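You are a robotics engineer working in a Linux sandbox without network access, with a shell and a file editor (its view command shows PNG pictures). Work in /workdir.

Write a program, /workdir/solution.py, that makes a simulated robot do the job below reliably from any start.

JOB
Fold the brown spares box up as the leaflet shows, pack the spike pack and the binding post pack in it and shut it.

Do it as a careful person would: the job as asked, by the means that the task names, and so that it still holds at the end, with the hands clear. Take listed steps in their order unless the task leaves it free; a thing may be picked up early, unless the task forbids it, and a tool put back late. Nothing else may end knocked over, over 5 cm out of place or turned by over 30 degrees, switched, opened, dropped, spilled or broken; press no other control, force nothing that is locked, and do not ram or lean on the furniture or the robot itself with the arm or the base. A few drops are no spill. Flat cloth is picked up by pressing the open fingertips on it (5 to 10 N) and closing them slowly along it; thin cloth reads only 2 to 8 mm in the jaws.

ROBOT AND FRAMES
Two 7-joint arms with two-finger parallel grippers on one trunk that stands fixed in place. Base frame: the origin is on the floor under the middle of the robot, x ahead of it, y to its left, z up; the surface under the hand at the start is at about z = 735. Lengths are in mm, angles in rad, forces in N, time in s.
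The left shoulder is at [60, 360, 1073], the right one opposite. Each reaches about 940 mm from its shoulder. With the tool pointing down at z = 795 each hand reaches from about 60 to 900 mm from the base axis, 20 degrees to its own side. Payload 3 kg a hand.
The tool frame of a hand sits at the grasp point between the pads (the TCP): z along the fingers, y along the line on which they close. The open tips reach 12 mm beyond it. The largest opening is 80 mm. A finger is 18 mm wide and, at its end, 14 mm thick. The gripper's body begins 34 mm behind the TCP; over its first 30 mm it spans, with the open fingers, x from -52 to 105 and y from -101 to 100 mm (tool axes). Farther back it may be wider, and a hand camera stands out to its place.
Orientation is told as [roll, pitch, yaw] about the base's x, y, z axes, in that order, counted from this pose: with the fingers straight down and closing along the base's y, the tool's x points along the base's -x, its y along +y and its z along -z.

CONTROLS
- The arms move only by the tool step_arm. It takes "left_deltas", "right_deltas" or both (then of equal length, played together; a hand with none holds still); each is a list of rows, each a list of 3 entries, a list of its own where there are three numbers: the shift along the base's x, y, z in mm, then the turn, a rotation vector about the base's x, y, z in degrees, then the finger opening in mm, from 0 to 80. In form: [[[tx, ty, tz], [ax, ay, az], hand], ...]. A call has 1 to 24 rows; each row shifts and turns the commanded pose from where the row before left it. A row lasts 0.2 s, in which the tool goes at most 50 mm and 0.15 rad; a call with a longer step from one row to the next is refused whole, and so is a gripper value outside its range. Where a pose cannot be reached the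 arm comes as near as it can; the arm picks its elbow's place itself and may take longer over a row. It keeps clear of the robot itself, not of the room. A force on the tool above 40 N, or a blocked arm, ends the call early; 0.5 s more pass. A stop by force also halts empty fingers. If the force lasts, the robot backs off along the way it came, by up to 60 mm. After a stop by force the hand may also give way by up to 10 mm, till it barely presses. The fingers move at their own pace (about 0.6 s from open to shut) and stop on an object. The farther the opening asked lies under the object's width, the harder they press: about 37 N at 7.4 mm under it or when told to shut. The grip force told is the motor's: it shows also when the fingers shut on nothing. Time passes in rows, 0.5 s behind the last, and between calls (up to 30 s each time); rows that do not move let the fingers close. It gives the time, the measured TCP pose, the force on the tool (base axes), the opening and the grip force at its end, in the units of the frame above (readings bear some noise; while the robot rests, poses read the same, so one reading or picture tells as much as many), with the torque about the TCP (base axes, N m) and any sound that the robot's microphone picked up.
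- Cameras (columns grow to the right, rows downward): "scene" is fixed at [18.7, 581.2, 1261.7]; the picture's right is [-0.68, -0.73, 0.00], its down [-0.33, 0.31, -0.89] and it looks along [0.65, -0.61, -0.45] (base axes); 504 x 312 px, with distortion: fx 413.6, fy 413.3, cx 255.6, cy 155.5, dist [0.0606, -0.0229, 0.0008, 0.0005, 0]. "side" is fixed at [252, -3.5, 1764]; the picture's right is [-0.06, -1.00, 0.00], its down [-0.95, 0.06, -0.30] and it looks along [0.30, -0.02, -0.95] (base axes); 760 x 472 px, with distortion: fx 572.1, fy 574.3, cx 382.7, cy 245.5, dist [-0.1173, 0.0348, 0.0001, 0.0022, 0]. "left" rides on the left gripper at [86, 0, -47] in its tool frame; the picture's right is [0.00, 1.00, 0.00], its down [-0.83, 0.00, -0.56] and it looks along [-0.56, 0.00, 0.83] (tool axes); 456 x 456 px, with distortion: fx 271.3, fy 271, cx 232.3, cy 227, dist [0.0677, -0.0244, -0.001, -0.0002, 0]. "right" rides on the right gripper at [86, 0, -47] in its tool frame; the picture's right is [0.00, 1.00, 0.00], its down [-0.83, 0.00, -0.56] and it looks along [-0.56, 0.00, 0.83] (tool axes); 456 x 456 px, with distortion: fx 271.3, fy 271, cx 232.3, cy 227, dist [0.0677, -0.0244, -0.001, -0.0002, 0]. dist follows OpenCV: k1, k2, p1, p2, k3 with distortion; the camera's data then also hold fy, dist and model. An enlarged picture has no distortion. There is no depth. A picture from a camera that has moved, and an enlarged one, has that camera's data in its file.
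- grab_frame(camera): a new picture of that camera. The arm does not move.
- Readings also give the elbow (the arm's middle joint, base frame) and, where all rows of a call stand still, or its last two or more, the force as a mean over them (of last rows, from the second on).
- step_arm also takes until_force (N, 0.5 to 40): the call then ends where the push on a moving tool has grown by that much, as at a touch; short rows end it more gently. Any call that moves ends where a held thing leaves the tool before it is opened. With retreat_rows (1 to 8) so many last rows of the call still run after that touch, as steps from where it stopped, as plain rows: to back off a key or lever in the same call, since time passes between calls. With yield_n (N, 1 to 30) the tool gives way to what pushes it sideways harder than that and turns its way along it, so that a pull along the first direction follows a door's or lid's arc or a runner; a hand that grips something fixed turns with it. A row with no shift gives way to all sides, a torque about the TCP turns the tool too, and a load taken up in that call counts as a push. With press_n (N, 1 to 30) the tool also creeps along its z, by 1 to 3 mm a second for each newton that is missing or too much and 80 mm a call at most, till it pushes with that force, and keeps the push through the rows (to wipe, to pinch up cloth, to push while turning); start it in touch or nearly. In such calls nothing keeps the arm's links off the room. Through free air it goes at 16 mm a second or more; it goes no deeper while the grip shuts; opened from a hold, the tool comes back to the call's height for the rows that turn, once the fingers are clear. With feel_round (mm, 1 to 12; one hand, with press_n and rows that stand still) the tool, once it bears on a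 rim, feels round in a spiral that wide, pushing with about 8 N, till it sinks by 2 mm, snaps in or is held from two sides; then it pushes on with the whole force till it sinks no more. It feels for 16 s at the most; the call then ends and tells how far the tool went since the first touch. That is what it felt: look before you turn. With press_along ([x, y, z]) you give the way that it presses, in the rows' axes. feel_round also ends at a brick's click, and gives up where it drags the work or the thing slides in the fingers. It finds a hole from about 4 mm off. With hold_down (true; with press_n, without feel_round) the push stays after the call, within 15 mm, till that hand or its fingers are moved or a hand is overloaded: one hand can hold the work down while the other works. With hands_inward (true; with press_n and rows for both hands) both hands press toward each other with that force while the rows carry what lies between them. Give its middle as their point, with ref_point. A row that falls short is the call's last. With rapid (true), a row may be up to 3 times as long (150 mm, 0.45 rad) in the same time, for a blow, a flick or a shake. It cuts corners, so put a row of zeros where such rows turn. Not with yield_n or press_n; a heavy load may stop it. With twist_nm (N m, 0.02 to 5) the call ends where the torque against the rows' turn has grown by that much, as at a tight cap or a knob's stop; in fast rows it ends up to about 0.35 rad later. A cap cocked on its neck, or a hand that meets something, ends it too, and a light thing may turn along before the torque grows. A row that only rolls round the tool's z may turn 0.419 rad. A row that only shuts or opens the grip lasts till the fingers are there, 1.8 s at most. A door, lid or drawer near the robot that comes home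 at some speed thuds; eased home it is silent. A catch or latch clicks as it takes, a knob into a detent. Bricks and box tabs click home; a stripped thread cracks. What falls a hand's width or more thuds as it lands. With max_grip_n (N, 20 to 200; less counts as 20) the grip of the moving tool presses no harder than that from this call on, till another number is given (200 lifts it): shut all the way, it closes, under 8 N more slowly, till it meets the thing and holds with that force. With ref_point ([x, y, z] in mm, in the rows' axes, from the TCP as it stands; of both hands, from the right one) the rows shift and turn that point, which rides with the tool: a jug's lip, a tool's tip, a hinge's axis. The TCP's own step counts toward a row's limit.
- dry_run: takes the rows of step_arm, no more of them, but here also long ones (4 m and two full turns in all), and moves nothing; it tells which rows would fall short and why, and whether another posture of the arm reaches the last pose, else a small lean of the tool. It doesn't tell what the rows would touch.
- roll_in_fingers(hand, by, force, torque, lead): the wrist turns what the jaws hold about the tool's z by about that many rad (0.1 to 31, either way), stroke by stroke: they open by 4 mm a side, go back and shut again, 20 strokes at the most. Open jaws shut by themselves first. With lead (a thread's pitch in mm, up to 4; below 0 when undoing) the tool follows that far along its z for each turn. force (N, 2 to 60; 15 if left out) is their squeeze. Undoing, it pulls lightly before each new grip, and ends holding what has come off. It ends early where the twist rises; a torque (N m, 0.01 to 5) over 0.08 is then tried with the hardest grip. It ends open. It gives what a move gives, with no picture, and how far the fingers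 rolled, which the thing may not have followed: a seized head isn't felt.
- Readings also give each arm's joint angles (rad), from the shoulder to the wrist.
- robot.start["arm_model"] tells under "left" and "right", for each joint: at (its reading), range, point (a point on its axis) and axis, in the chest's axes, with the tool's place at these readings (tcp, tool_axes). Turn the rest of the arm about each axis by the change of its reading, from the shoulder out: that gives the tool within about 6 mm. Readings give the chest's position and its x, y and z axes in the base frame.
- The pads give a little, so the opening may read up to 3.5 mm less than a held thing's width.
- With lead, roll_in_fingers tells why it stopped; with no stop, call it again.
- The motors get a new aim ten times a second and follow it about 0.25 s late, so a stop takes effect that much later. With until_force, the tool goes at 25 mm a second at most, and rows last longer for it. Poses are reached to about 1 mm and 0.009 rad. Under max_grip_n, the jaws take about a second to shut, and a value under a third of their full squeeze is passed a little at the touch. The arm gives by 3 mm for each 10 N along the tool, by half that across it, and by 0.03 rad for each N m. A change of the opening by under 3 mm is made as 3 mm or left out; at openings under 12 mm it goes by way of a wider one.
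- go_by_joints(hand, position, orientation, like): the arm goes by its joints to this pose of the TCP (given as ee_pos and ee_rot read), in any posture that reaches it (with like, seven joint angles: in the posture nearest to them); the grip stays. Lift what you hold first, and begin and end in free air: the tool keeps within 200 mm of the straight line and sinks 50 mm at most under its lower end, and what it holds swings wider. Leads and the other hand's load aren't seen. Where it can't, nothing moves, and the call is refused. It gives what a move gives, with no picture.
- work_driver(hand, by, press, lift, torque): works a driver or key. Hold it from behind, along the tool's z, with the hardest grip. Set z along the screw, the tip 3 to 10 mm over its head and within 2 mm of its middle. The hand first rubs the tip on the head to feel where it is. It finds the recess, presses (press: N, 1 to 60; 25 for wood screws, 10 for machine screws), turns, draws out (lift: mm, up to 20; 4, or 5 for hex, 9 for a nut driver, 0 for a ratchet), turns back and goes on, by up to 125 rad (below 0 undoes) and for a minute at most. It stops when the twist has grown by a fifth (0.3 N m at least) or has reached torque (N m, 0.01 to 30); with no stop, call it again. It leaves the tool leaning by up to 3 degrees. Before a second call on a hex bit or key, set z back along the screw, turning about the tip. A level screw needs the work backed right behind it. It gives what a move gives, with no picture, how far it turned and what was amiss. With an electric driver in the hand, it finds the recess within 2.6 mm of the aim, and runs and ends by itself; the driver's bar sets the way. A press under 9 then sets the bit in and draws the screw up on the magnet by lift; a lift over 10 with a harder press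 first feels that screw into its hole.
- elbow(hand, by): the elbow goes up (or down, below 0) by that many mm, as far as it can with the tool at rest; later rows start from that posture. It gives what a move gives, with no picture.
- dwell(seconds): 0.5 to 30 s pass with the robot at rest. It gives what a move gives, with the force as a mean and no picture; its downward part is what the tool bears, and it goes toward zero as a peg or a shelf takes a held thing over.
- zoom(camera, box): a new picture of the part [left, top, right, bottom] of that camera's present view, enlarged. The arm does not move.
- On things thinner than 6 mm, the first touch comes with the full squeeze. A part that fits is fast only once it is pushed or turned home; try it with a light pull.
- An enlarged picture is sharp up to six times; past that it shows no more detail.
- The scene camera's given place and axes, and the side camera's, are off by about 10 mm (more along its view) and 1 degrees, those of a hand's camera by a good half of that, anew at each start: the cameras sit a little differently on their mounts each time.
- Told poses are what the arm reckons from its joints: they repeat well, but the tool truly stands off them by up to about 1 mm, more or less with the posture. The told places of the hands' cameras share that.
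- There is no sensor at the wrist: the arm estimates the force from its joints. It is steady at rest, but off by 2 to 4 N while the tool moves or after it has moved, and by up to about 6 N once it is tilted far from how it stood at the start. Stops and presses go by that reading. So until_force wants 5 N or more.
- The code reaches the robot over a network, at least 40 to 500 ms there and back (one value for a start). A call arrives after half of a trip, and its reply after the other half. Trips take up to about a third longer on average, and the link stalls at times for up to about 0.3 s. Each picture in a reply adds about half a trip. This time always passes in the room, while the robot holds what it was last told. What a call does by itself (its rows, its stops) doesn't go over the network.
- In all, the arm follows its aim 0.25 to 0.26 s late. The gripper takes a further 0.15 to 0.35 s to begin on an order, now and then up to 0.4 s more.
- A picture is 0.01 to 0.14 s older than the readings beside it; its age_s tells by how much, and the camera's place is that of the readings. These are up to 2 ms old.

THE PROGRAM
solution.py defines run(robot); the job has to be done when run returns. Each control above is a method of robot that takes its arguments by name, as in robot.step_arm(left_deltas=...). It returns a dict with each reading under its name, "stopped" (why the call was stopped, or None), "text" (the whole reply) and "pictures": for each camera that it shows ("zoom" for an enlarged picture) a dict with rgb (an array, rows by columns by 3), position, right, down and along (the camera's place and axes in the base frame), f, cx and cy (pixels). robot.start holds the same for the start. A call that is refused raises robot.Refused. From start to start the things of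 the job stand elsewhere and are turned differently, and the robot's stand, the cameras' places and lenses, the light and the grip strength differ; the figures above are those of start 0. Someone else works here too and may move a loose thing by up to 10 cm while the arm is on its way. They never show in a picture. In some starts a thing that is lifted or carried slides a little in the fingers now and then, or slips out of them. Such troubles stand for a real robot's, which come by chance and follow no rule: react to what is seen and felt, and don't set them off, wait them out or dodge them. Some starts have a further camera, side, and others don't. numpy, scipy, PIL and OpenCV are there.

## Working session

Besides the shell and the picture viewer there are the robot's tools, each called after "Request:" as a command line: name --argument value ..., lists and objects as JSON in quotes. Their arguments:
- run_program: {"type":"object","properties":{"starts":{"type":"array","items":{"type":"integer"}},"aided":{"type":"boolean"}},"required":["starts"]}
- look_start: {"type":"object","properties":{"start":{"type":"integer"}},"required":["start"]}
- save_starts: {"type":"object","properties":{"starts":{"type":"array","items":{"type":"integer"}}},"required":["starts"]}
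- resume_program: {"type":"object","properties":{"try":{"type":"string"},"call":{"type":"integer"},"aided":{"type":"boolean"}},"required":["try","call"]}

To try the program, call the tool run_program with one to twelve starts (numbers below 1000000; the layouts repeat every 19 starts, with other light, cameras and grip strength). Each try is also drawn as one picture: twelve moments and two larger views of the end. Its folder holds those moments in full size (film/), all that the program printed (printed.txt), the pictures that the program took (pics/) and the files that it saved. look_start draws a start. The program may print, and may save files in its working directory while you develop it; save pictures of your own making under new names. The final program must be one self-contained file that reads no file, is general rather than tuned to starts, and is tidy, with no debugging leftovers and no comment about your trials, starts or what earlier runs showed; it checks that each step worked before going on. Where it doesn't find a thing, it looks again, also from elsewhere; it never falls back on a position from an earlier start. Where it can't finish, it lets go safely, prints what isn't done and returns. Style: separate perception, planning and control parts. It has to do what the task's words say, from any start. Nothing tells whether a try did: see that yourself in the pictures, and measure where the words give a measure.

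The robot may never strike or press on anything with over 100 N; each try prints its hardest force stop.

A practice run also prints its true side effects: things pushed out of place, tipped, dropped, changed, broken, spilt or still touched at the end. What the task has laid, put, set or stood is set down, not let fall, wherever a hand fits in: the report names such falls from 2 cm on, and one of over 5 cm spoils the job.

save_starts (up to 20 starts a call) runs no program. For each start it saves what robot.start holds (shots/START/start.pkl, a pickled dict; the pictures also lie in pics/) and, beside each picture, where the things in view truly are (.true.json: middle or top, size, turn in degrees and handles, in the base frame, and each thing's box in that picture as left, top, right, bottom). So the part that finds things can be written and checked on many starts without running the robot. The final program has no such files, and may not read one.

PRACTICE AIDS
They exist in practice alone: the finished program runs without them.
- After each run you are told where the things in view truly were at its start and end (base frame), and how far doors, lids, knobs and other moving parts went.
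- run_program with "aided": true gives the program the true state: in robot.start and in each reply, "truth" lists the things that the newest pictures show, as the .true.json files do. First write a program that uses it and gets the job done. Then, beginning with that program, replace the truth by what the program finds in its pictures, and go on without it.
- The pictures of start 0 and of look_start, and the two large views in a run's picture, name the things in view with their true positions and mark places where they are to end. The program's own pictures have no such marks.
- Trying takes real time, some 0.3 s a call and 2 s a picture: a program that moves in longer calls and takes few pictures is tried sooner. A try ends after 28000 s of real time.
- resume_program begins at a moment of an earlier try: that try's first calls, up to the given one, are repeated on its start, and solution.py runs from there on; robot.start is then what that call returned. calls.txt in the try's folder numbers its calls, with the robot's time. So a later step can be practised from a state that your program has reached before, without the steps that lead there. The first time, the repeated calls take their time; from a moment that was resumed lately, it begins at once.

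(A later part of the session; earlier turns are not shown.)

View /workdir/v/side0.png

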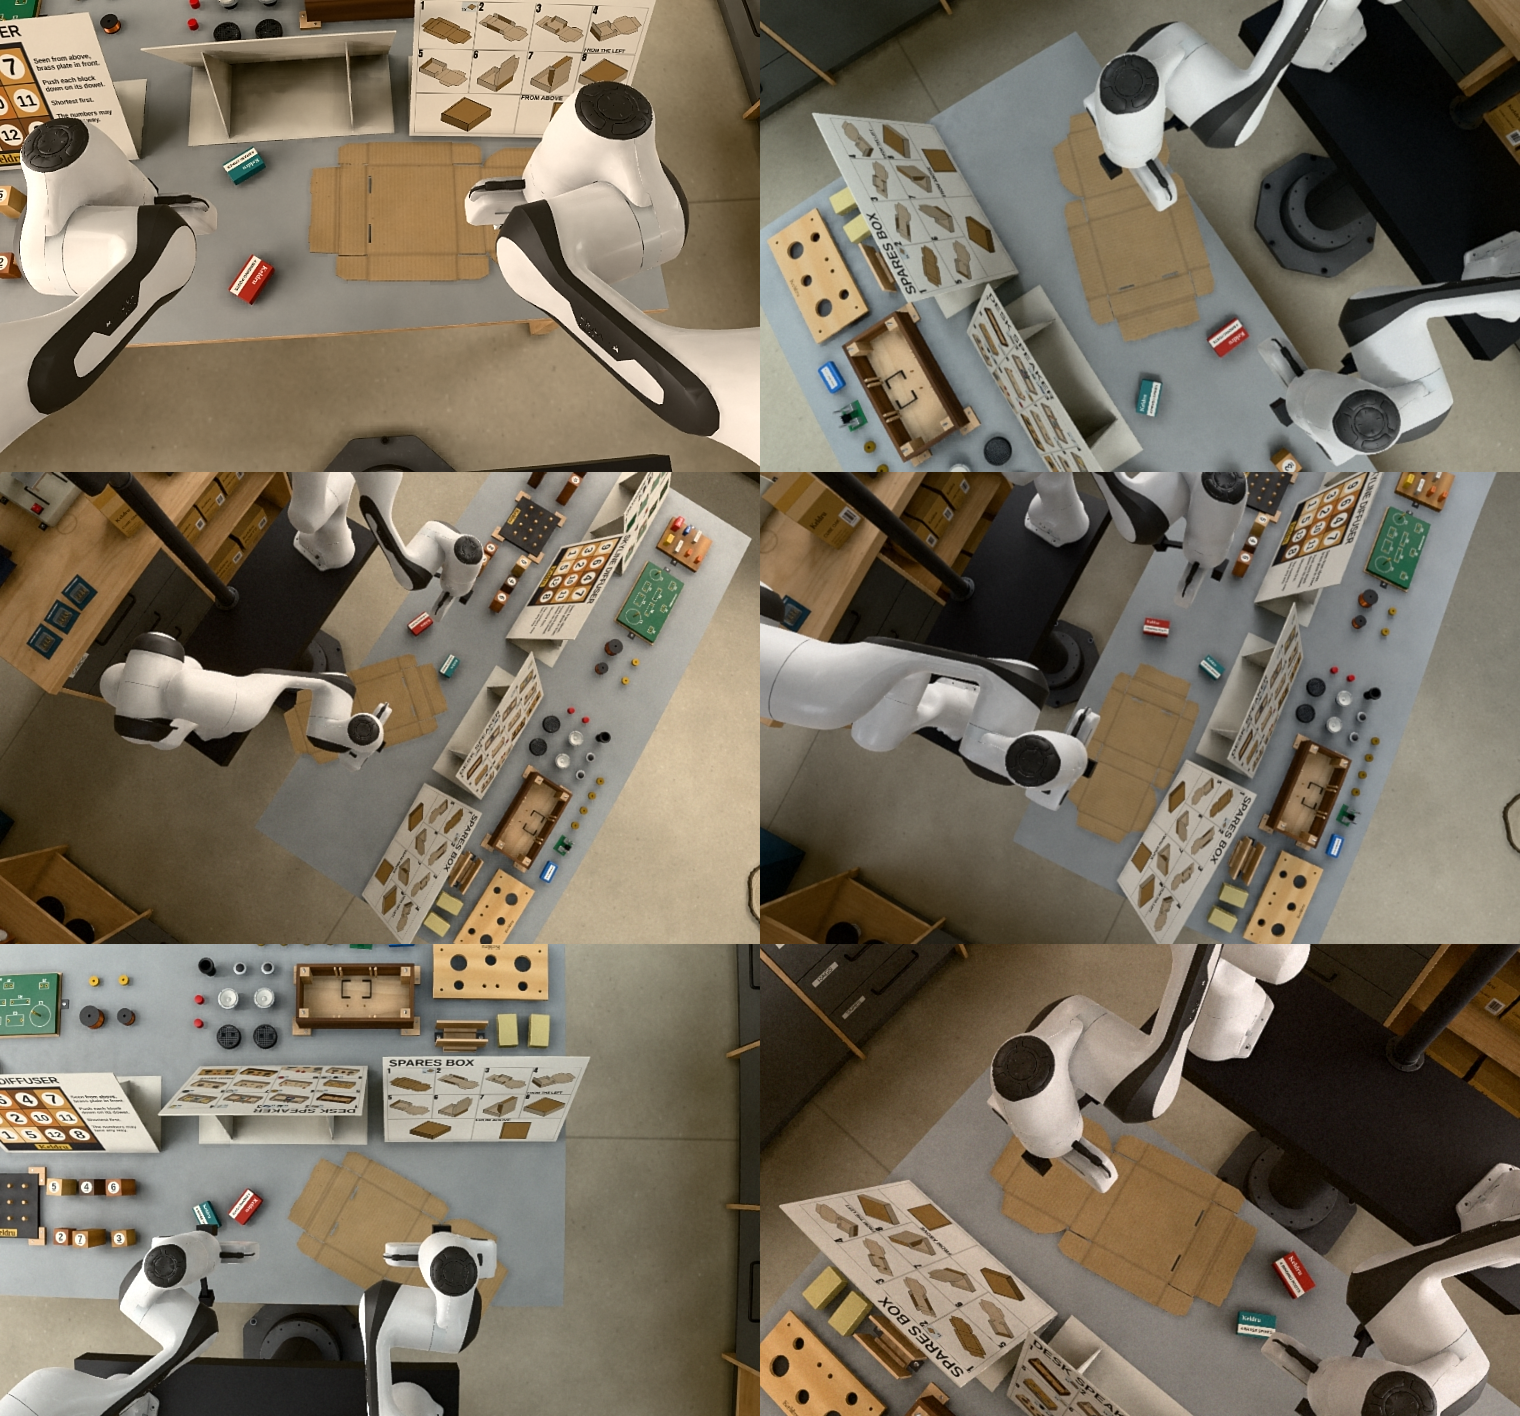

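View /workdir/v/side6.png

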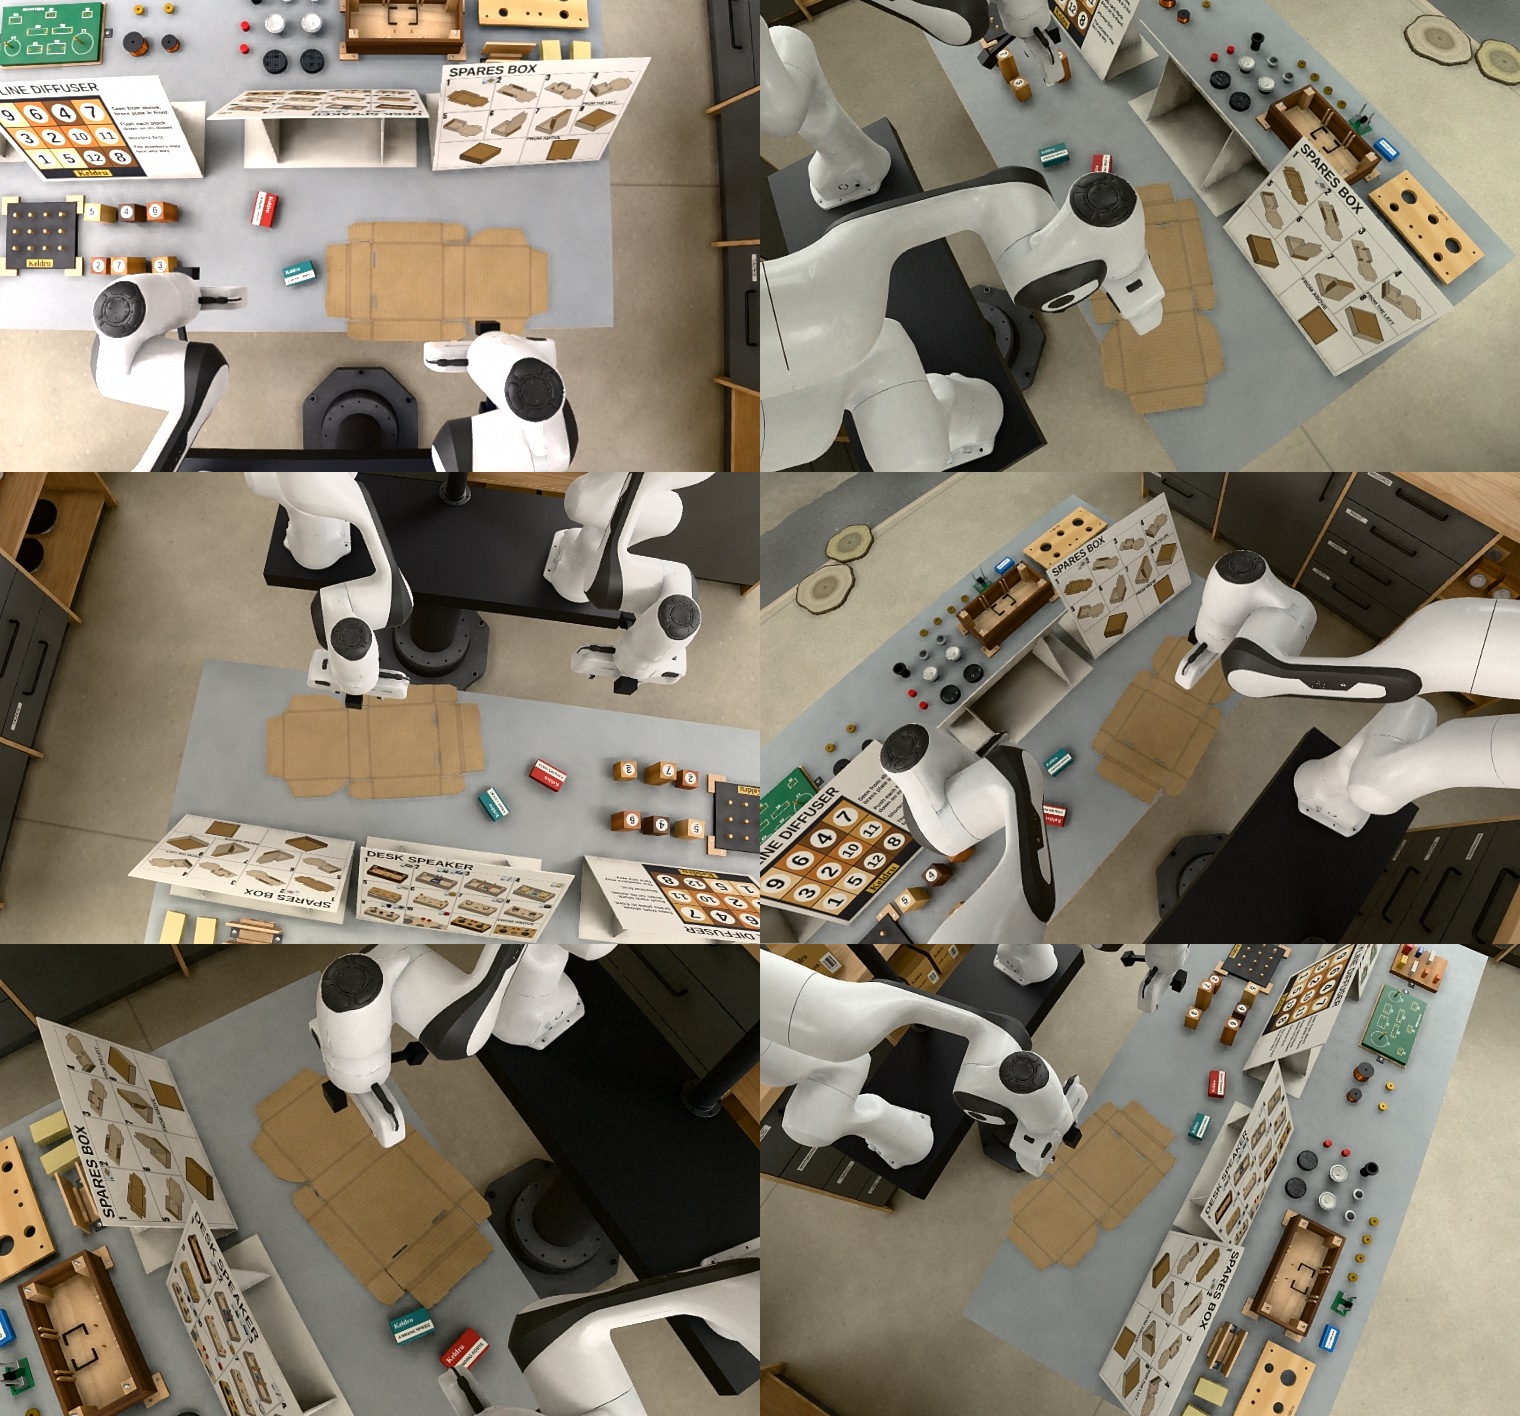

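View /workdir/v/side12.png

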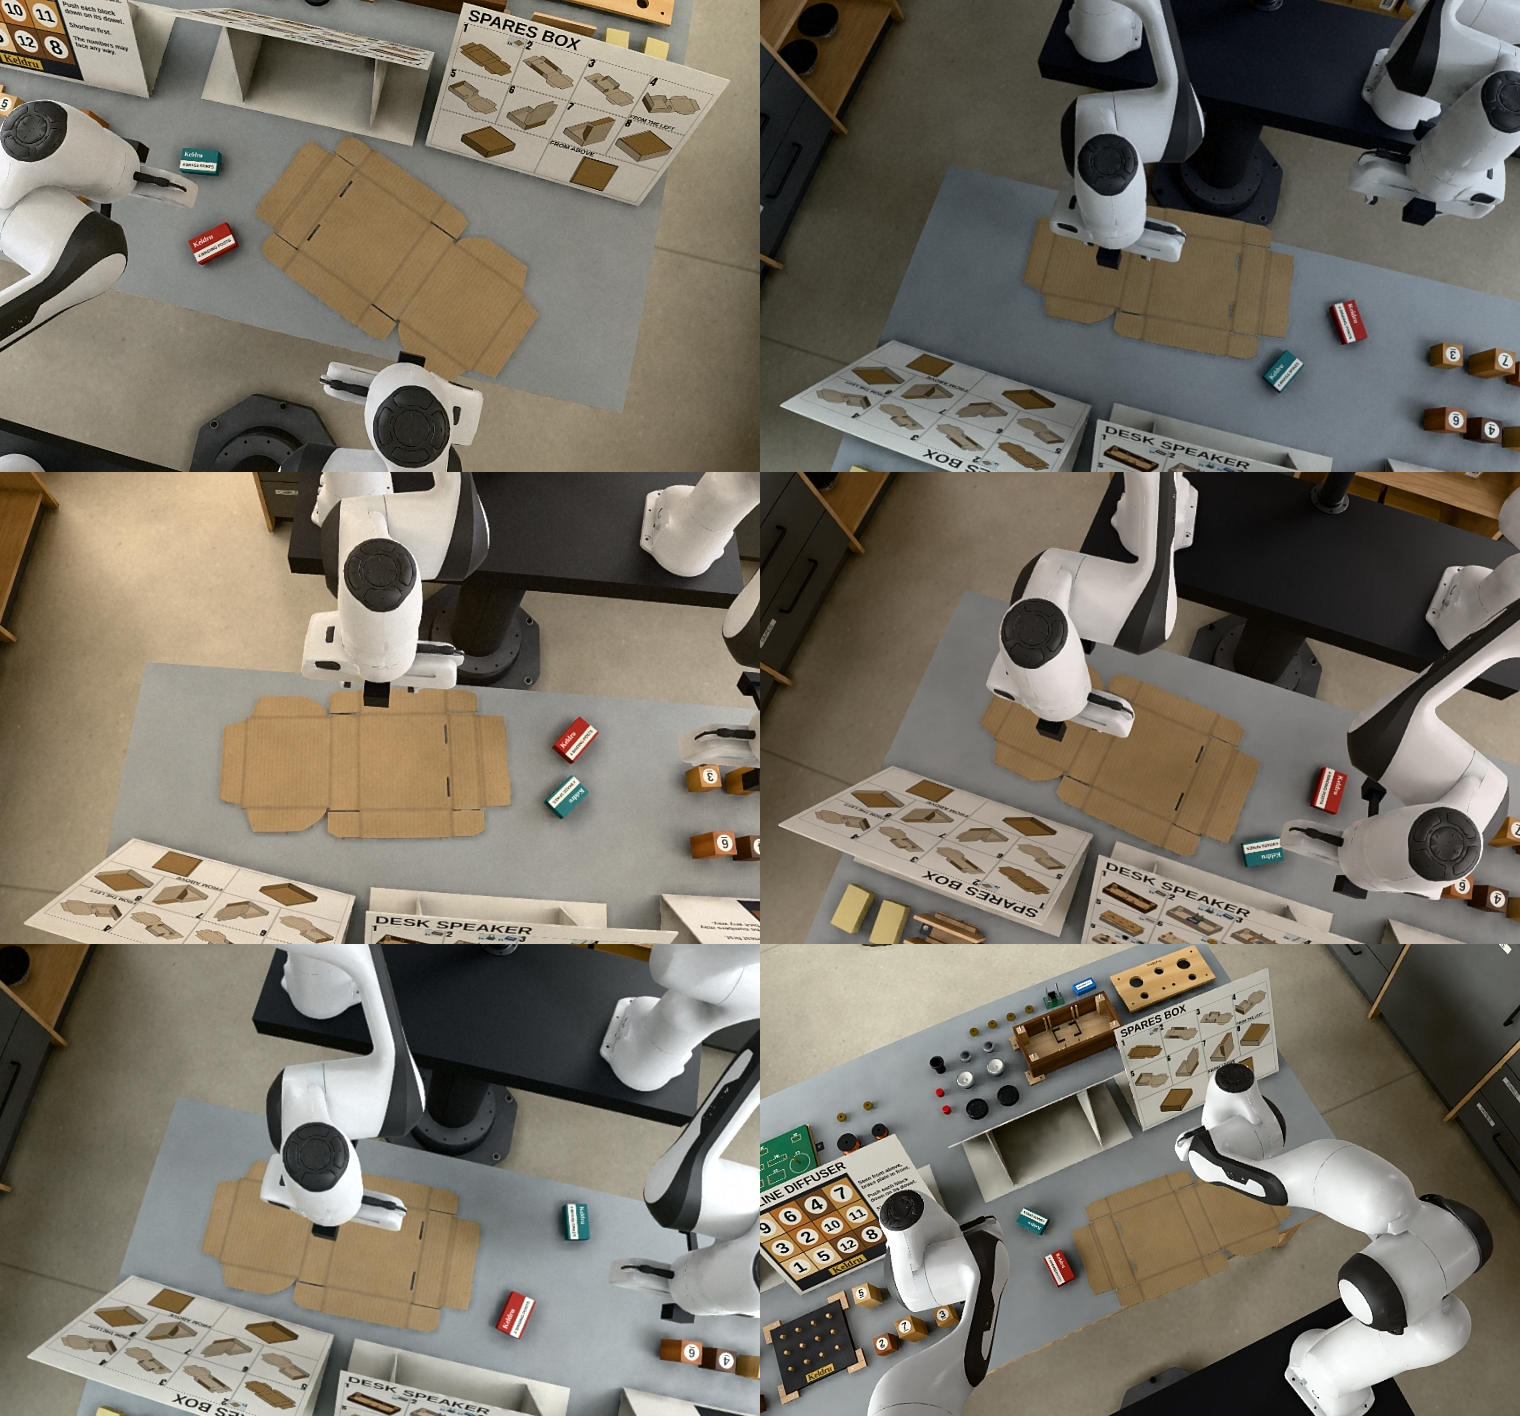

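```bash
cd /workdir; cat > solution.py <<'EOF'
import numpy as np, json
from PIL import Image
def run(robot):
    r=robot.step_arm(right_deltas=[[[-10,-20,0],[0,-5,0],80]]*8)
    print(r['text']); print(r.keys()); print(list(r['pictures']))
    r=robot.grab_frame(camera='right')
    r=robot.zoom(camera='side',box=[430,50,550,130])
    r=robot.zoom(camera='side',box=[530,50,650,130])
    r=robot.zoom(camera='side',box=[430,110,620,180])
    r=robot.zoom(camera='side',box=[320,210,560,350])
    print(r['text']); print(r.keys()); print({k:(v if k!='rgb' else v.shape) for k,v in r['pictures']['zoom'].items()})
    for b in ([100,120,230,250],[210,120,340,250],[100,230,230,360],[210,230,340,360]):
        r=robot.zoom(camera='right',box=b)
    print(json.dumps(r.get('truth'))[:300])
EOF
```

```text
(no output)
```

Request:
run_program --starts '[6]' --aided true

```text
start 6: the program ran to its end; ended at 6 s after 10 calls; force stops 0; side effects: none; picture: runs/002_start6/film.png
truly, at the start (base frame, mm): brown spares box middle [590.0, -136.0, 736.0], turned 179.0 degrees; spike pack middle [610.0, 122.0, 746.0], turned -73.0 degrees; brown spares box inside top [590.0, -137.0, 738.0], turned 179.0 degrees; binding post pack middle [762.0, 206.0, 746.0], turned 168.0 degrees; oak diffuser block middle [630.0, 445.0, 760.0], turned -85.0 degrees; brown spares box right back ear middle [471.0, -246.0, 736.0], turned to 0.0 degrees (shut 90.0, open 0.0); brown spares box back wall middle [588.0, -248.0, 736.0], turned to -0.0 degrees (shut 90.0, open 0.0); brown spares box right side middle [472.0, -134.0, 736.0], turned to -0.0 degrees (shut 90.0, open 0.0); brown spares box right lid wing middle [479.0, -357.0, 736.0], turned to 0.0 degrees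 (shut 90.0, open 0.0); cherry diffuser block middle [755.0, 445.0, 775.0], turned -86.0 degrees; oak diffuser block middle [630.0, 525.0, 780.0], turned -90.0 degrees; brown spares box lid middle [586.0, -355.0, 736.0], turned to 0.0 degrees (shut 90.0, open 0.0); brown spares box inner wall middle [592.0, 34.0, 736.0], turned to -0.0 degrees (shut 90.0, open 0.0); brown spares box wall top middle [592.0, 5.0, 736.0], turned to -0.0 degrees (shut 90.0, open 0.0); brown spares box right front ear middle [474.0, -21.0, 736.0], turned to -0.0 degrees (shut 90.0, open 0.0); brown spares box left back ear middle [705.0, -249.0, 736.0], turned to 0.0 degrees (shut 90.0, open 0.0)
truly, at the end (base frame, mm): brown spares box middle [590.0, -136.0, 736.0], turned 179.0 degrees; spike pack middle [610.0, 122.0, 746.0], turned -73.0 degrees; brown spares box inside top [590.0, -137.0, 738.0], turned 179.0 degrees; binding post pack middle [762.0, 206.0, 746.0], turned 168.0 degrees; oak diffuser block middle [630.0, 445.0, 760.0], turned -85.0 degrees; brown spares box right lid wing middle [479.0, -357.0, 736.0], turned to 0.0 degrees (shut 90.0, open 0.0); cherry diffuser block middle [755.0, 445.0, 775.0], turned -86.0 degrees; oak diffuser block middle [630.0, 525.0, 780.0], turned -90.0 degrees; brown spares box right back ear middle [471.0, -246.0, 736.0], turned to 0.0 degrees (shut 90.0, open 0.0); brown spares box inner wall middle [592.0, 34.0, 736.0], turned to -0.0 degrees (shut 90.0, open 0.0); brown spares box lid middle [586.0, -355.0, 736.0], turned to 0.0 degrees (shut 90.0, open 0.0); brown spares box lid flap middle [584.0, -457.0, 736.0], turned to 0.0 degrees (shut 90.0, open 0.0); brown spares box wall top middle [592.0, 5.0, 736.0], turned to -0.0 degrees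 (shut 90.0, open 0.0); brown spares box back wall middle [588.0, -248.0, 736.0], turned to -0.0 degrees (shut 90.0, open 0.0); brown spares box front wall middle [591.0, -23.0, 736.0], turned to -0.0 degrees (shut 90.0, open 0.0); walnut diffuser block middle [755.0, 525.0, 765.0], turned -89.0 degrees
truly, parts that move: brown spares box right back ear turns from 90 (shut) to 0 (open) degrees: 0 at the start, 0 to 0 on the way, 0 at the end; brown spares box back wall turns from 90 (shut) to 0 (open) degrees: -0 at the start, -0 to -0 on the way, -0 at the end; brown spares box right side turns from 90 (shut) to 0 (open) degrees: -0 at the start, -0 to -0 on the way, -0 at the end; brown spares box right lid wing turns from 90 (shut) to 0 (open) degrees: 0 at the start, 0 to 0 on the way, 0 at the end; brown spares box lid turns from 90 (shut) to 0 (open) degrees: 0 at the start, 0 to 0 on the way, 0 at the end; brown spares box inner wall turns from 90 (shut) to 0 (open) degrees: -0 at the start, -0 to -0 on the way, -0 at the end; brown spares box wall top turns from 90 (shut) to 0 (open) degrees: -0 at the start, -0 to -0 on the way, -0 at the end; brown spares box right front ear turns from 90 (shut) to 0 (open) degrees: -0 at the start, -0 to -0 on the way, -0 at the end
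clock: 4.4
left_ee_pos: [576.2, 265.1, 1008.1]
left_ee_rot: [0.0, 0.0, 0.0]
left_force: [-0.7, -0.2, 0.2]
left_torque: [-0.09, -0.01, 0.14]
left_opening: 79.9
left_grasp_force: 0.1
left_joint angles: [0.117, 0.005, 0.065, 2.234, 0.0, 0.902, 0.183]
left_elbow: [143.1, 345.2, 1387.7]
right_ee_pos: [406.9, -395.4, 1052.9]
right_ee_rot: [0.0, -0.698, 0.004]
right_force: [-1.8, 0.6, 1.2]
right_torque: [0.01, 0.11, -0.12]
right_opening: 79.9
right_grasp_force: 0.1
right_joint angles: [-0.995, -1.508, 0.988, 3.033, 1.571, 1.161, -1.035]
right_elbow: [-52.0, -59.9, 1137.8]
right joints allow a turn about the tool's z of: [2.967, -2.618]
chest position: [-0.0, 0.2, 1073.2]
chest axes: [[1.0, 0.0, -0.0001], [0.0, 1.0, -0.0001], [0.0001, 0.0001, 1.0]]
dict_keys(['stopped', 'text', 'clock', 'left_ee_pos', 'left_ee_rot', 'left_force', 'left_torque', 'left_opening', 'left_grasp_force', 'left_joint angles', 'left_elbow', 'right_ee_pos', 'right_ee_rot', 'right_force', 'right_torque', 'right_opening', 'right_grasp_force', 'right_joint angles', 'right_elbow', "right joints allow a turn about the tool's z of", 'chest position', 'chest axes', 'truth', 'pictures'])
[]
3.11 times; it has an f, cx and cy of its own
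dict_keys(['stopped', 'text', '3.11 times; it has an f, cx and cy of its own', 'truth', 'pictures'])
{'position': array([ 626.7,  -58.3, 1851.2]), 'right': array([-2.000e-04, -9.997e-01,  2.330e-02]), 'down': array([-9.995e-01, -5.000e-04, -3.090e-02]), 'along': array([ 0.0309, -0.0233, -0.9993]), 'f': 1454.6, 'cx': 197.1, 'cy': 126.8, 'age_s': 0.089, 'rgb': (473, 760, 3)}
[{"name": "brown spares box", "centre": [590.0, -136.0, 736.0], "size": [183.0, 173.0, 3.0], "yaw": 179.0, "tilt": 0, "foot_top_z": [735.0, 738.0]}, {"name": "spike pack", "centre": [610.0, 122.0, 746.0], "size": [70.0, 44.0, 22.0], "yaw": -73.0, "tilt": 0, "foot_top_z": [735.0, 757.0]}, {"name": "b
```

```bash
cd /workdir; ls -R runs/002_start6 | head -60; cat runs/002_start6/calls.txt
```

```text
runs/002_start6:
calls.txt
film
film.png
pics
printed.txt
solution.py

runs/002_start6/film:
00_0s.png
01_0s.png
02_0s.png
03_5s.png
04_5s.png
05_5s.png
06_5s.png
07_5s.png
08_5s.png
09_6s.png
10_6s.png
11_6s.png

runs/002_start6/pics:
000_left.json
000_left.png
000_right.json
000_right.png
000_scene.json
000_scene.png
000_side.json
000_side.png
002_right.json
002_right.png
003_zoom.json
003_zoom.png
004_zoom.json
004_zoom.png
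005_zoom.json
005_zoom.png
006_zoom.json
006_zoom.png
008_zoom.json
008_zoom.png
009_zoom.json
009_zoom.png
010_zoom.json
010_zoom.png
011_zoom.json
011_zoom.png
1 4.4 s step_arm
2 4.5 s grab_frame
3 4.7 s zoom
4 4.8 s zoom
5 4.9 s zoom
6 5.0 s zoom
7 5.2 s zoom
8 5.3 s zoom
9 5.4 s zoom
10 5.5 s zoom
```

```bash
cd /workdir; cat > mont.py <<'EOF'
import sys
from PIL import Image, ImageDraw
def mont(files,out,cols=2,scale=1.0,label=True):
    ims=[Image.open(f).convert('RGB') for f in files]
    ims=[im.resize((int(im.width*scale),int(im.height*scale)),Image.LANCZOS) for im in ims]
    w=max(i.width for i in ims);h=max(i.height for i in ims)
    rows=(len(ims)+cols-1)//cols
    W=Image.new('RGB',(w*cols,h*rows))
    for i,im in enumerate(ims):
        if label: ImageDraw.Draw(im).text((3,3),files[i].split('/')[-1],fill=(255,255,0))
        W.paste(im,((i%cols)*w,(i//cols)*h))
    W.save(out)
if __name__=='__main__':
    mont(sys.argv[3:],'/workdir/v/m.png',int(sys.argv[1]),float(sys.argv[2]))
EOF
P=runs/002_start6/pics; python3 mont.py 2 1 $P/002_right.png $P/006_zoom.png $P/003_zoom.png $P/004_zoom.png
```

```text
(no output)
```

View /workdir/v/m.png

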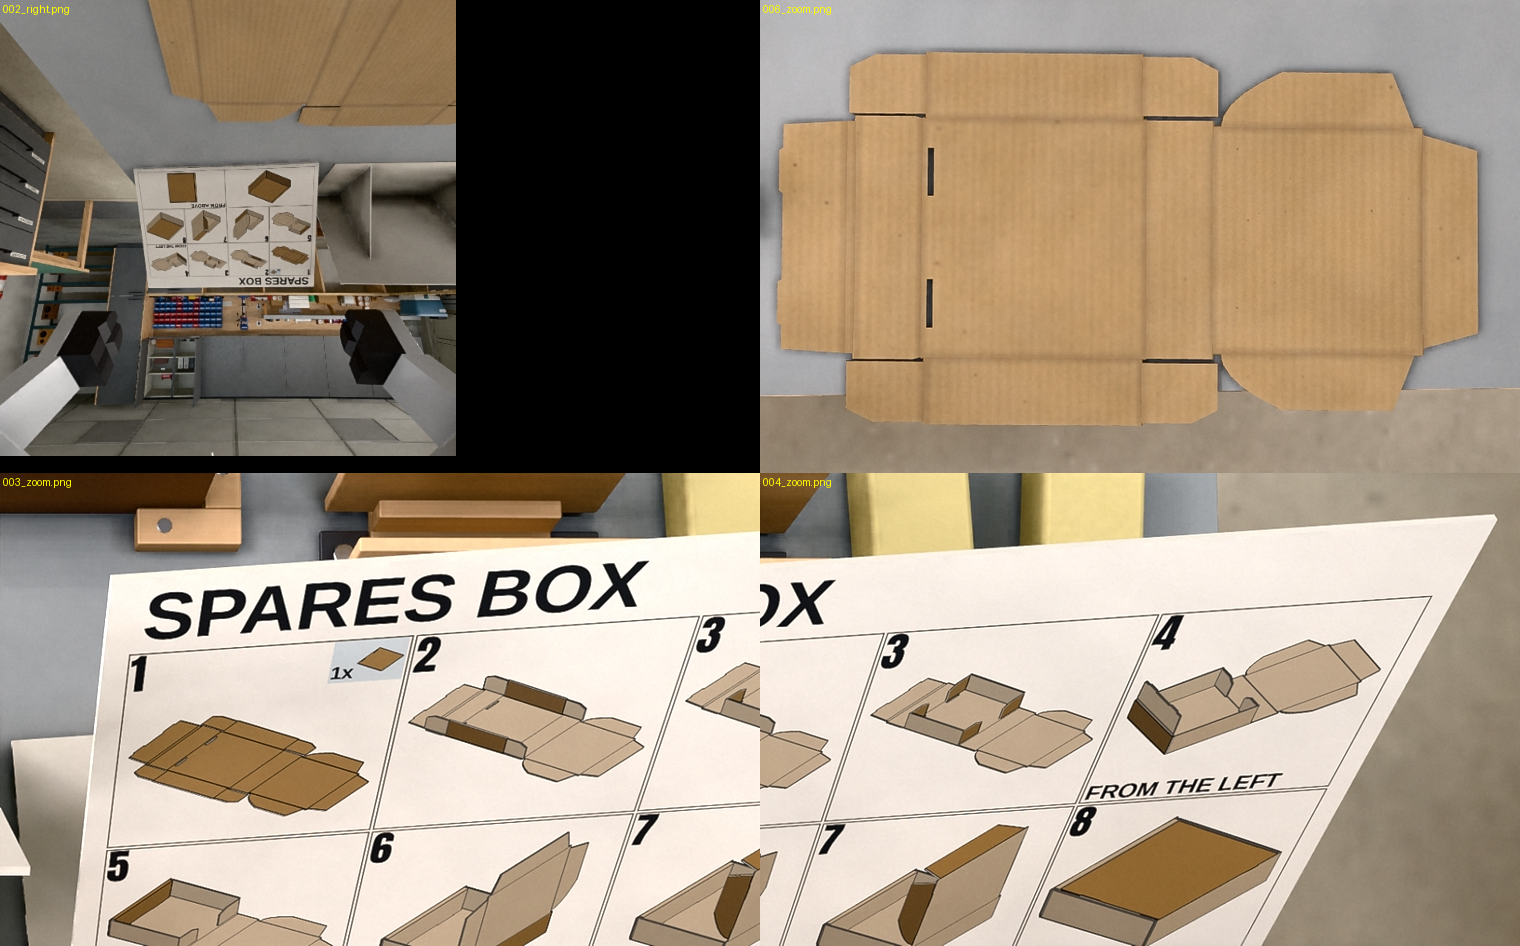

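```bash
cd /workdir; cat > solution.py <<'EOF'
import numpy as np, json
def run(robot):
    for b in ([228,222,318,282],[140,222,230,282],[228,195,318,255],[140,195,230,255],[140,160,320,230]):
        r=robot.zoom(camera='right',box=b)
    r=robot.zoom(camera='side',box=[320,215,400,285])
    r=robot.zoom(camera='side',box=[450,215,560,285])
    json.dump(r['truth'],open('truth.json','w'))
EOF
```

```text
(no output)
```

Request:
resume_program --try "runs/002_start6" --call 2 --aided true

```text
start 6: the program ran to its end; ended at 5 s after 7 calls; force stops 0; side effects: none; picture: runs/003_start6/film.png
truly, at the start (base frame, mm): brown spares box middle [590.0, -136.0, 736.0], turned 179.0 degrees; spike pack middle [610.0, 122.0, 746.0], turned -73.0 degrees; brown spares box inside top [590.0, -137.0, 738.0], turned 179.0 degrees; binding post pack middle [762.0, 206.0, 746.0], turned 168.0 degrees; oak diffuser block middle [630.0, 445.0, 760.0], turned -85.0 degrees; brown spares box right back ear middle [471.0, -246.0, 736.0], turned to 0.0 degrees (shut 90.0, open 0.0); brown spares box back wall middle [588.0, -248.0, 736.0], turned to -0.0 degrees (shut 90.0, open 0.0); brown spares box right side middle [472.0, -134.0, 736.0], turned to -0.0 degrees (shut 90.0, open 0.0); brown spares box right lid wing middle [479.0, -357.0, 736.0], turned to 0.0 degrees (shut 90.0, open 0.0); cherry diffuser block middle [755.0, 445.0, 775.0], turned -86.0 degrees; oak diffuser block middle [630.0, 525.0, 780.0], turned -90.0 degrees; brown spares box lid middle [586.0, -355.0, 736.0], turned to 0.0 degrees (shut 90.0, open 0.0); brown spares box inner wall middle [592.0, 34.0, 736.0], turned to -0.0 degrees (shut 90.0, open 0.0); brown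 spares box wall top middle [592.0, 5.0, 736.0], turned to -0.0 degrees (shut 90.0, open 0.0); brown spares box right front ear middle [474.0, -21.0, 736.0], turned to -0.0 degrees (shut 90.0, open 0.0); brown spares box left back ear middle [705.0, -249.0, 736.0], turned to 0.0 degrees (shut 90.0, open 0.0)
truly, at the end (base frame, mm): brown spares box middle [590.0, -136.0, 736.0], turned 179.0 degrees; spike pack middle [610.0, 122.0, 746.0], turned -73.0 degrees; brown spares box inside top [590.0, -137.0, 738.0], turned 179.0 degrees; binding post pack middle [762.0, 206.0, 746.0], turned 168.0 degrees; oak diffuser block middle [630.0, 445.0, 760.0], turned -85.0 degrees; brown spares box right lid wing middle [479.0, -357.0, 736.0], turned to 0.0 degrees (shut 90.0, open 0.0); cherry diffuser block middle [755.0, 445.0, 775.0], turned -86.0 degrees; oak diffuser block middle [630.0, 525.0, 780.0], turned -90.0 degrees; brown spares box right back ear middle [471.0, -246.0, 736.0], turned to 0.0 degrees (shut 90.0, open 0.0); brown spares box inner wall middle [592.0, 34.0, 736.0], turned to -0.0 degrees (shut 90.0, open 0.0); brown spares box lid middle [586.0, -355.0, 736.0], turned to 0.0 degrees (shut 90.0, open 0.0); brown spares box lid flap middle [584.0, -457.0, 736.0], turned to 0.0 degrees (shut 90.0, open 0.0); brown spares box wall top middle [592.0, 5.0, 736.0], turned to -0.0 degrees (shut 90.0, open 0.0); brown spares box back wall middle [588.0, -248.0, 736.0], turned to -0.0 degrees (shut 90.0, open 0.0); brown spares box front wall middle [591.0, -23.0, 736.0], turned to -0.0 degrees (shut 90.0, open 0.0); walnut diffuser block middle [755.0, 525.0, 765.0], turned -89.0 degrees
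truly, parts that move: brown spares box right back ear turns from 90 (shut) to 0 (open) degrees: 0 at the start, 0 to 0 on the way, 0 at the end; brown spares box back wall turns from 90 (shut) to 0 (open) degrees: -0 at the start, -0 to -0 on the way, -0 at the end; brown spares box right side turns from 90 (shut) to 0 (open) degrees: -0 at the start, -0 to -0 on the way, -0 at the end; brown spares box right lid wing turns from 90 (shut) to 0 (open) degrees: 0 at the start, 0 to 0 on the way, 0 at the end; brown spares box lid turns from 90 (shut) to 0 (open) degrees: 0 at the start, 0 to 0 on the way, 0 at the end; brown spares box inner wall turns from 90 (shut) to 0 (open) degrees: -0 at the start, -0 to -0 on the way, -0 at the end; brown spares box wall top turns from 90 (shut) to 0 (open) degrees: -0 at the start, -0 to -0 on the way, -0 at the end; brown spares box right front ear turns from 90 (shut) to 0 (open) degrees: -0 at the start, -0 to -0 on the way, -0 at the end
```

```bash
cd /workdir; P=runs/003_start6/pics; ls $P; python3 -c "
from PIL import Image
import glob
fs=sorted(glob.glob('$P/*zoom.png'))
for i,f in enumerate(fs[:5]):
    im=Image.open(f).rotate(180); print(im.size); im.resize((im.width*3//2,im.height*3//2),Image.LANCZOS).save(f'v/l{i}.png')
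"; python3 mont.py 2 1 v/l0.png v/l1.png v/l2.png v/l3.png; python3 -c "
import json
for t in json.load(open('runs/003_start6/truth.json')):
  if 'spares' in t['name']: print(t)"
```

```text
002_right.json
002_right.png
003_zoom.json
003_zoom.png
004_zoom.json
004_zoom.png
005_zoom.json
005_zoom.png
006_zoom.json
006_zoom.png
008_zoom.json
008_zoom.png
009_zoom.json
009_zoom.png
010_zoom.json
010_zoom.png
(456, 456)
(456, 456)
(456, 456)
(456, 456)
(456, 456)
{'name': 'brown spares box', 'centre': [590.0, -136.0, 736.0], 'size': [183.0, 173.0, 3.0], 'yaw': 179.0, 'tilt': 0, 'foot_top_z': [735.0, 738.0]}
{'name': 'brown spares box inside', 'top': [590.0, -137.0, 738.0], 'size': [156.0, 136.0], 'yaw': 179.0}
{'name': 'brown spares box right lid wing', 'centre': [479.0, -357.0, 736.0], 'handles': [[464.0, -368.0, 736.0]], 'moves': 'turns', 'axis': [0.02, 1.0, 0.0], 'pivot': [499.0, -354.0, 736.0], 'now': 0.0, 'shut_open': [90.0, 0.0]}
{'name': 'brown spares box right back ear', 'centre': [471.0, -246.0, 736.0], 'handles': [[475.0, -268.0, 736.0]], 'moves': 'turns', 'axis': [-1.0, 0.02, 0.0], 'pivot': [471.0, -217.0, 736.0], 'now': 0.0, 'shut_open': [90.0, 0.0]}
{'name': 'brown spares box inner wall', 'centre': [592.0, 34.0, 736.0], 'handles': [[593.0, 51.0, 736.0]], 'moves': 'turns', 'axis': [1.0, -0.02, 0.0], 'pivot': [592.0, 9.0, 736.0], 'now': -0.0, 'shut_open': [90.0, 0.0]}
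{'name': 'brown spares box lid', 'centre': [586.0, -355.0, 736.0], 'moves': 'turns', 'axis': [-1.0, 0.02, 0.0], 'pivot': [587.0, -273.0, 736.0], 'now': 0.0, 'shut_open': [90.0, 0.0]}
{'name': 'brown spares box lid flap', 'centre': [584.0, -457.0, 736.0], 'handles': [[584.0, -471.0, 736.0]], 'moves': 'turns', 'axis': [-1.0, 0.02, 0.0], 'pivot': [585.0, -436.0, 736.0], 'now': 0.0, 'shut_open': [90.0, 0.0]}
{'name': 'brown spares box wall top', 'centre': [592.0, 5.0, 736.0], 'moves': 'turns', 'axis': [1.0, -0.02, 0.0], 'pivot': [592.0, 2.0, 736.0], 'now': -0.0, 'shut_open': [90.0, 0.0]}
{'name': 'brown spares box back wall', 'centre': [588.0, -248.0, 736.0], 'moves': 'turns', 'axis': [-1.0, 0.02, 0.0], 'pivot': [588.0, -222.0, 736.0], 'now': -0.0, 'shut_open': [90.0, 0.0]}
{'name': 'brown spares box front wall', 'centre': [591.0, -23.0, 736.0], 'moves': 'turns', 'axis': [1.0, -0.02, 0.0], 'pivot': [591.0, -49.0, 736.0], 'now': -0.0, 'shut_open': [90.0, 0.0]}
```

View /workdir/v/m.png

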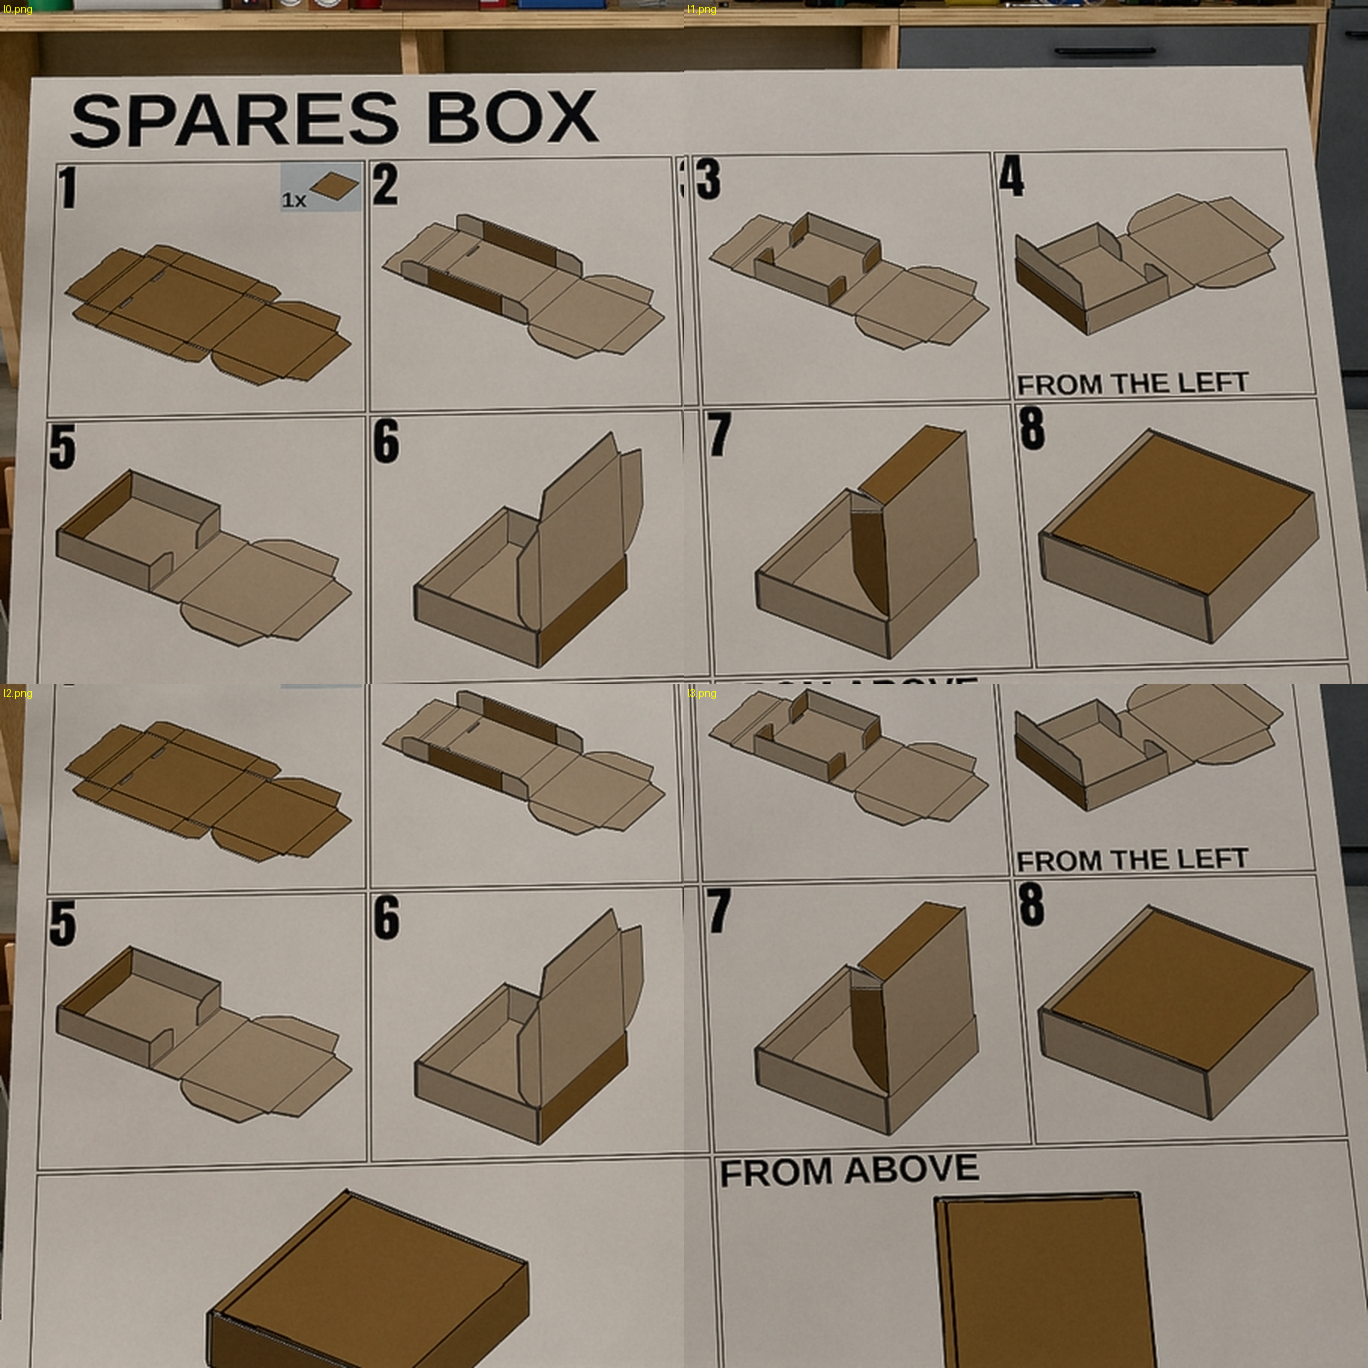

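```bash
cd /workdir; cat > lib.py <<'EOF'
import numpy as np, json, math
from scipy.spatial.transform import Rotation as Rot
R0=np.diag([-1.,1,-1])
def rot(axis,deg):
    a=np.array({'x':[1,0,0],'y':[0,1,0],'z':[0,0,1]}[axis] if isinstance(axis,str) else axis,float)
    return Rot.from_rotvec(a/np.linalg.norm(a)*math.radians(deg)).as_matrix()
def A(*v): return np.array(v,float)
class Bot:
    def __init__(s,robot):
        s.r=robot; s.last=robot.start; s.truth={}
        s.grip={h:round(robot.start[h+'_opening']) for h in('left','right')}
        for h in s.grip:
            if s.grip[h]<2: s.grip[h]=0
            s.grip[h]=min(80,s.grip[h])
        s.note(robot.start); s.n=0
    def note(s,r):
        if 'left_ee_pos' in r: s.last=r
        for t in r.get('truth') or []: s.truth[t['name'].replace('brown spares box ','')]=t
        return r
    def pos(s,h): return np.array(s.last[h+'_ee_pos'],float)
    def R(s,h): return Rot.from_euler('xyz',s.last[h+'_ee_rot']).as_matrix()@R0
    def F(s,h): return np.array(s.last[h+'_force'],float)
    def rows(s,paths,step=40,ang=8):
        """paths: {hand:[(pos,R,grip)...]} equal length"""
        out={h:[] for h in paths}
        cur={h:(s.pos(h),s.R(h)) for h in paths}
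        N=len(next(iter(paths.values())))
        for i in range(N):
            n=1;d={}
            for h in paths:
                p,R,g=paths[h][i]
                p=cur[h][0] if p is None else np.array(p,float); R=cur[h][1] if R is None else R
                if g is not None: s.grip[h]=g
                dp=p-cur[h][0]; dr=np.degrees(Rot.from_matrix(R@cur[h][1].T).as_rotvec())
                n=max(n,math.ceil(np.linalg.norm(dp)/step),math.ceil(np.linalg.norm(dr)/ang))
                d[h]=(dp,dr); cur[h]=(p,R)
            for h in paths:
                out[h]+=[[(d[h][0]/n).tolist(),(d[h][1]/n).tolist(),float(s.grip[h])]]*n
        return out
    def run(s,paths,step=40,ang=8,**kw):
        out=s.rows(paths,step,ang)
        N=len(next(iter(out.values())))
        for k in range(0,N,24):
            r=s.note(s.r.step_arm(**{h+'_deltas':out[h][k:k+24] for h in out},**kw)); s.n+=1
            if r['stopped']:
                print('  STOP',r['stopped'][:150]); break
        return r
    def go(s,h,p=None,R=None,g=None,**kw): return s.run({h:[(p,R,g)]},**kw)
    def path(s,h,pts,**kw): return s.run({h:pts},**kw)
    def zoom_at(s,cam,P,half):
        c=s.cams[cam]; d=np.array(P)-c['position']; z=d@c['along']
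        u=c['cx']+c['f']*(d@c['right'])/z; v=c['cy']+c['f']*(d@c['down'])/z; k=c['f']*half/z
        H,W=c['rgb'].shape[:2]
        return s.note(s.r.zoom(camera=cam,box=[int(max(0,u-k*W/H)),int(max(0,v-k)),int(min(W,u+k*W/H)),int(min(H,v+k))]))
    cams={}
    def grab(s,cam):
        r=s.note(s.r.grab_frame(camera=cam)); s.cams[cam]=r['pictures'][cam]; return s.cams[cam]
EOF
cat > e.py <<'EOF'
def run(robot):
    b=Bot(robot); b.cams.update(robot.start['pictures'])
    Rf=rot('y',-90)@R0
    b.go('right',A(700,-60,1000),rot('y',-45)@R0)
    b.go('right',A(720,-60,1000),Rf)
    print(b.last['text'])
    b.zoom_at('side',A(660,-60,1000),130)
    b.zoom_at('side',A(700,-60,1000),50)
    b.go('right',None,rot('x',90)@Rf,0)
    print(b.last['text'])
    b.zoom_at('side',A(660,-60,1000),130)
    b.zoom_at('side',A(700,-60,1000),50)
    b.go('right',None,Rf,0)
    b.zoom_at('side',A(700,-60,1000),50)
EOF
cat > mk.sh <<'EOF'
cd /workdir; cat lib.py e.py > solution.py; python3 -m py_compile solution.py
EOF
sh mk.sh
```

```text
(no output)
```

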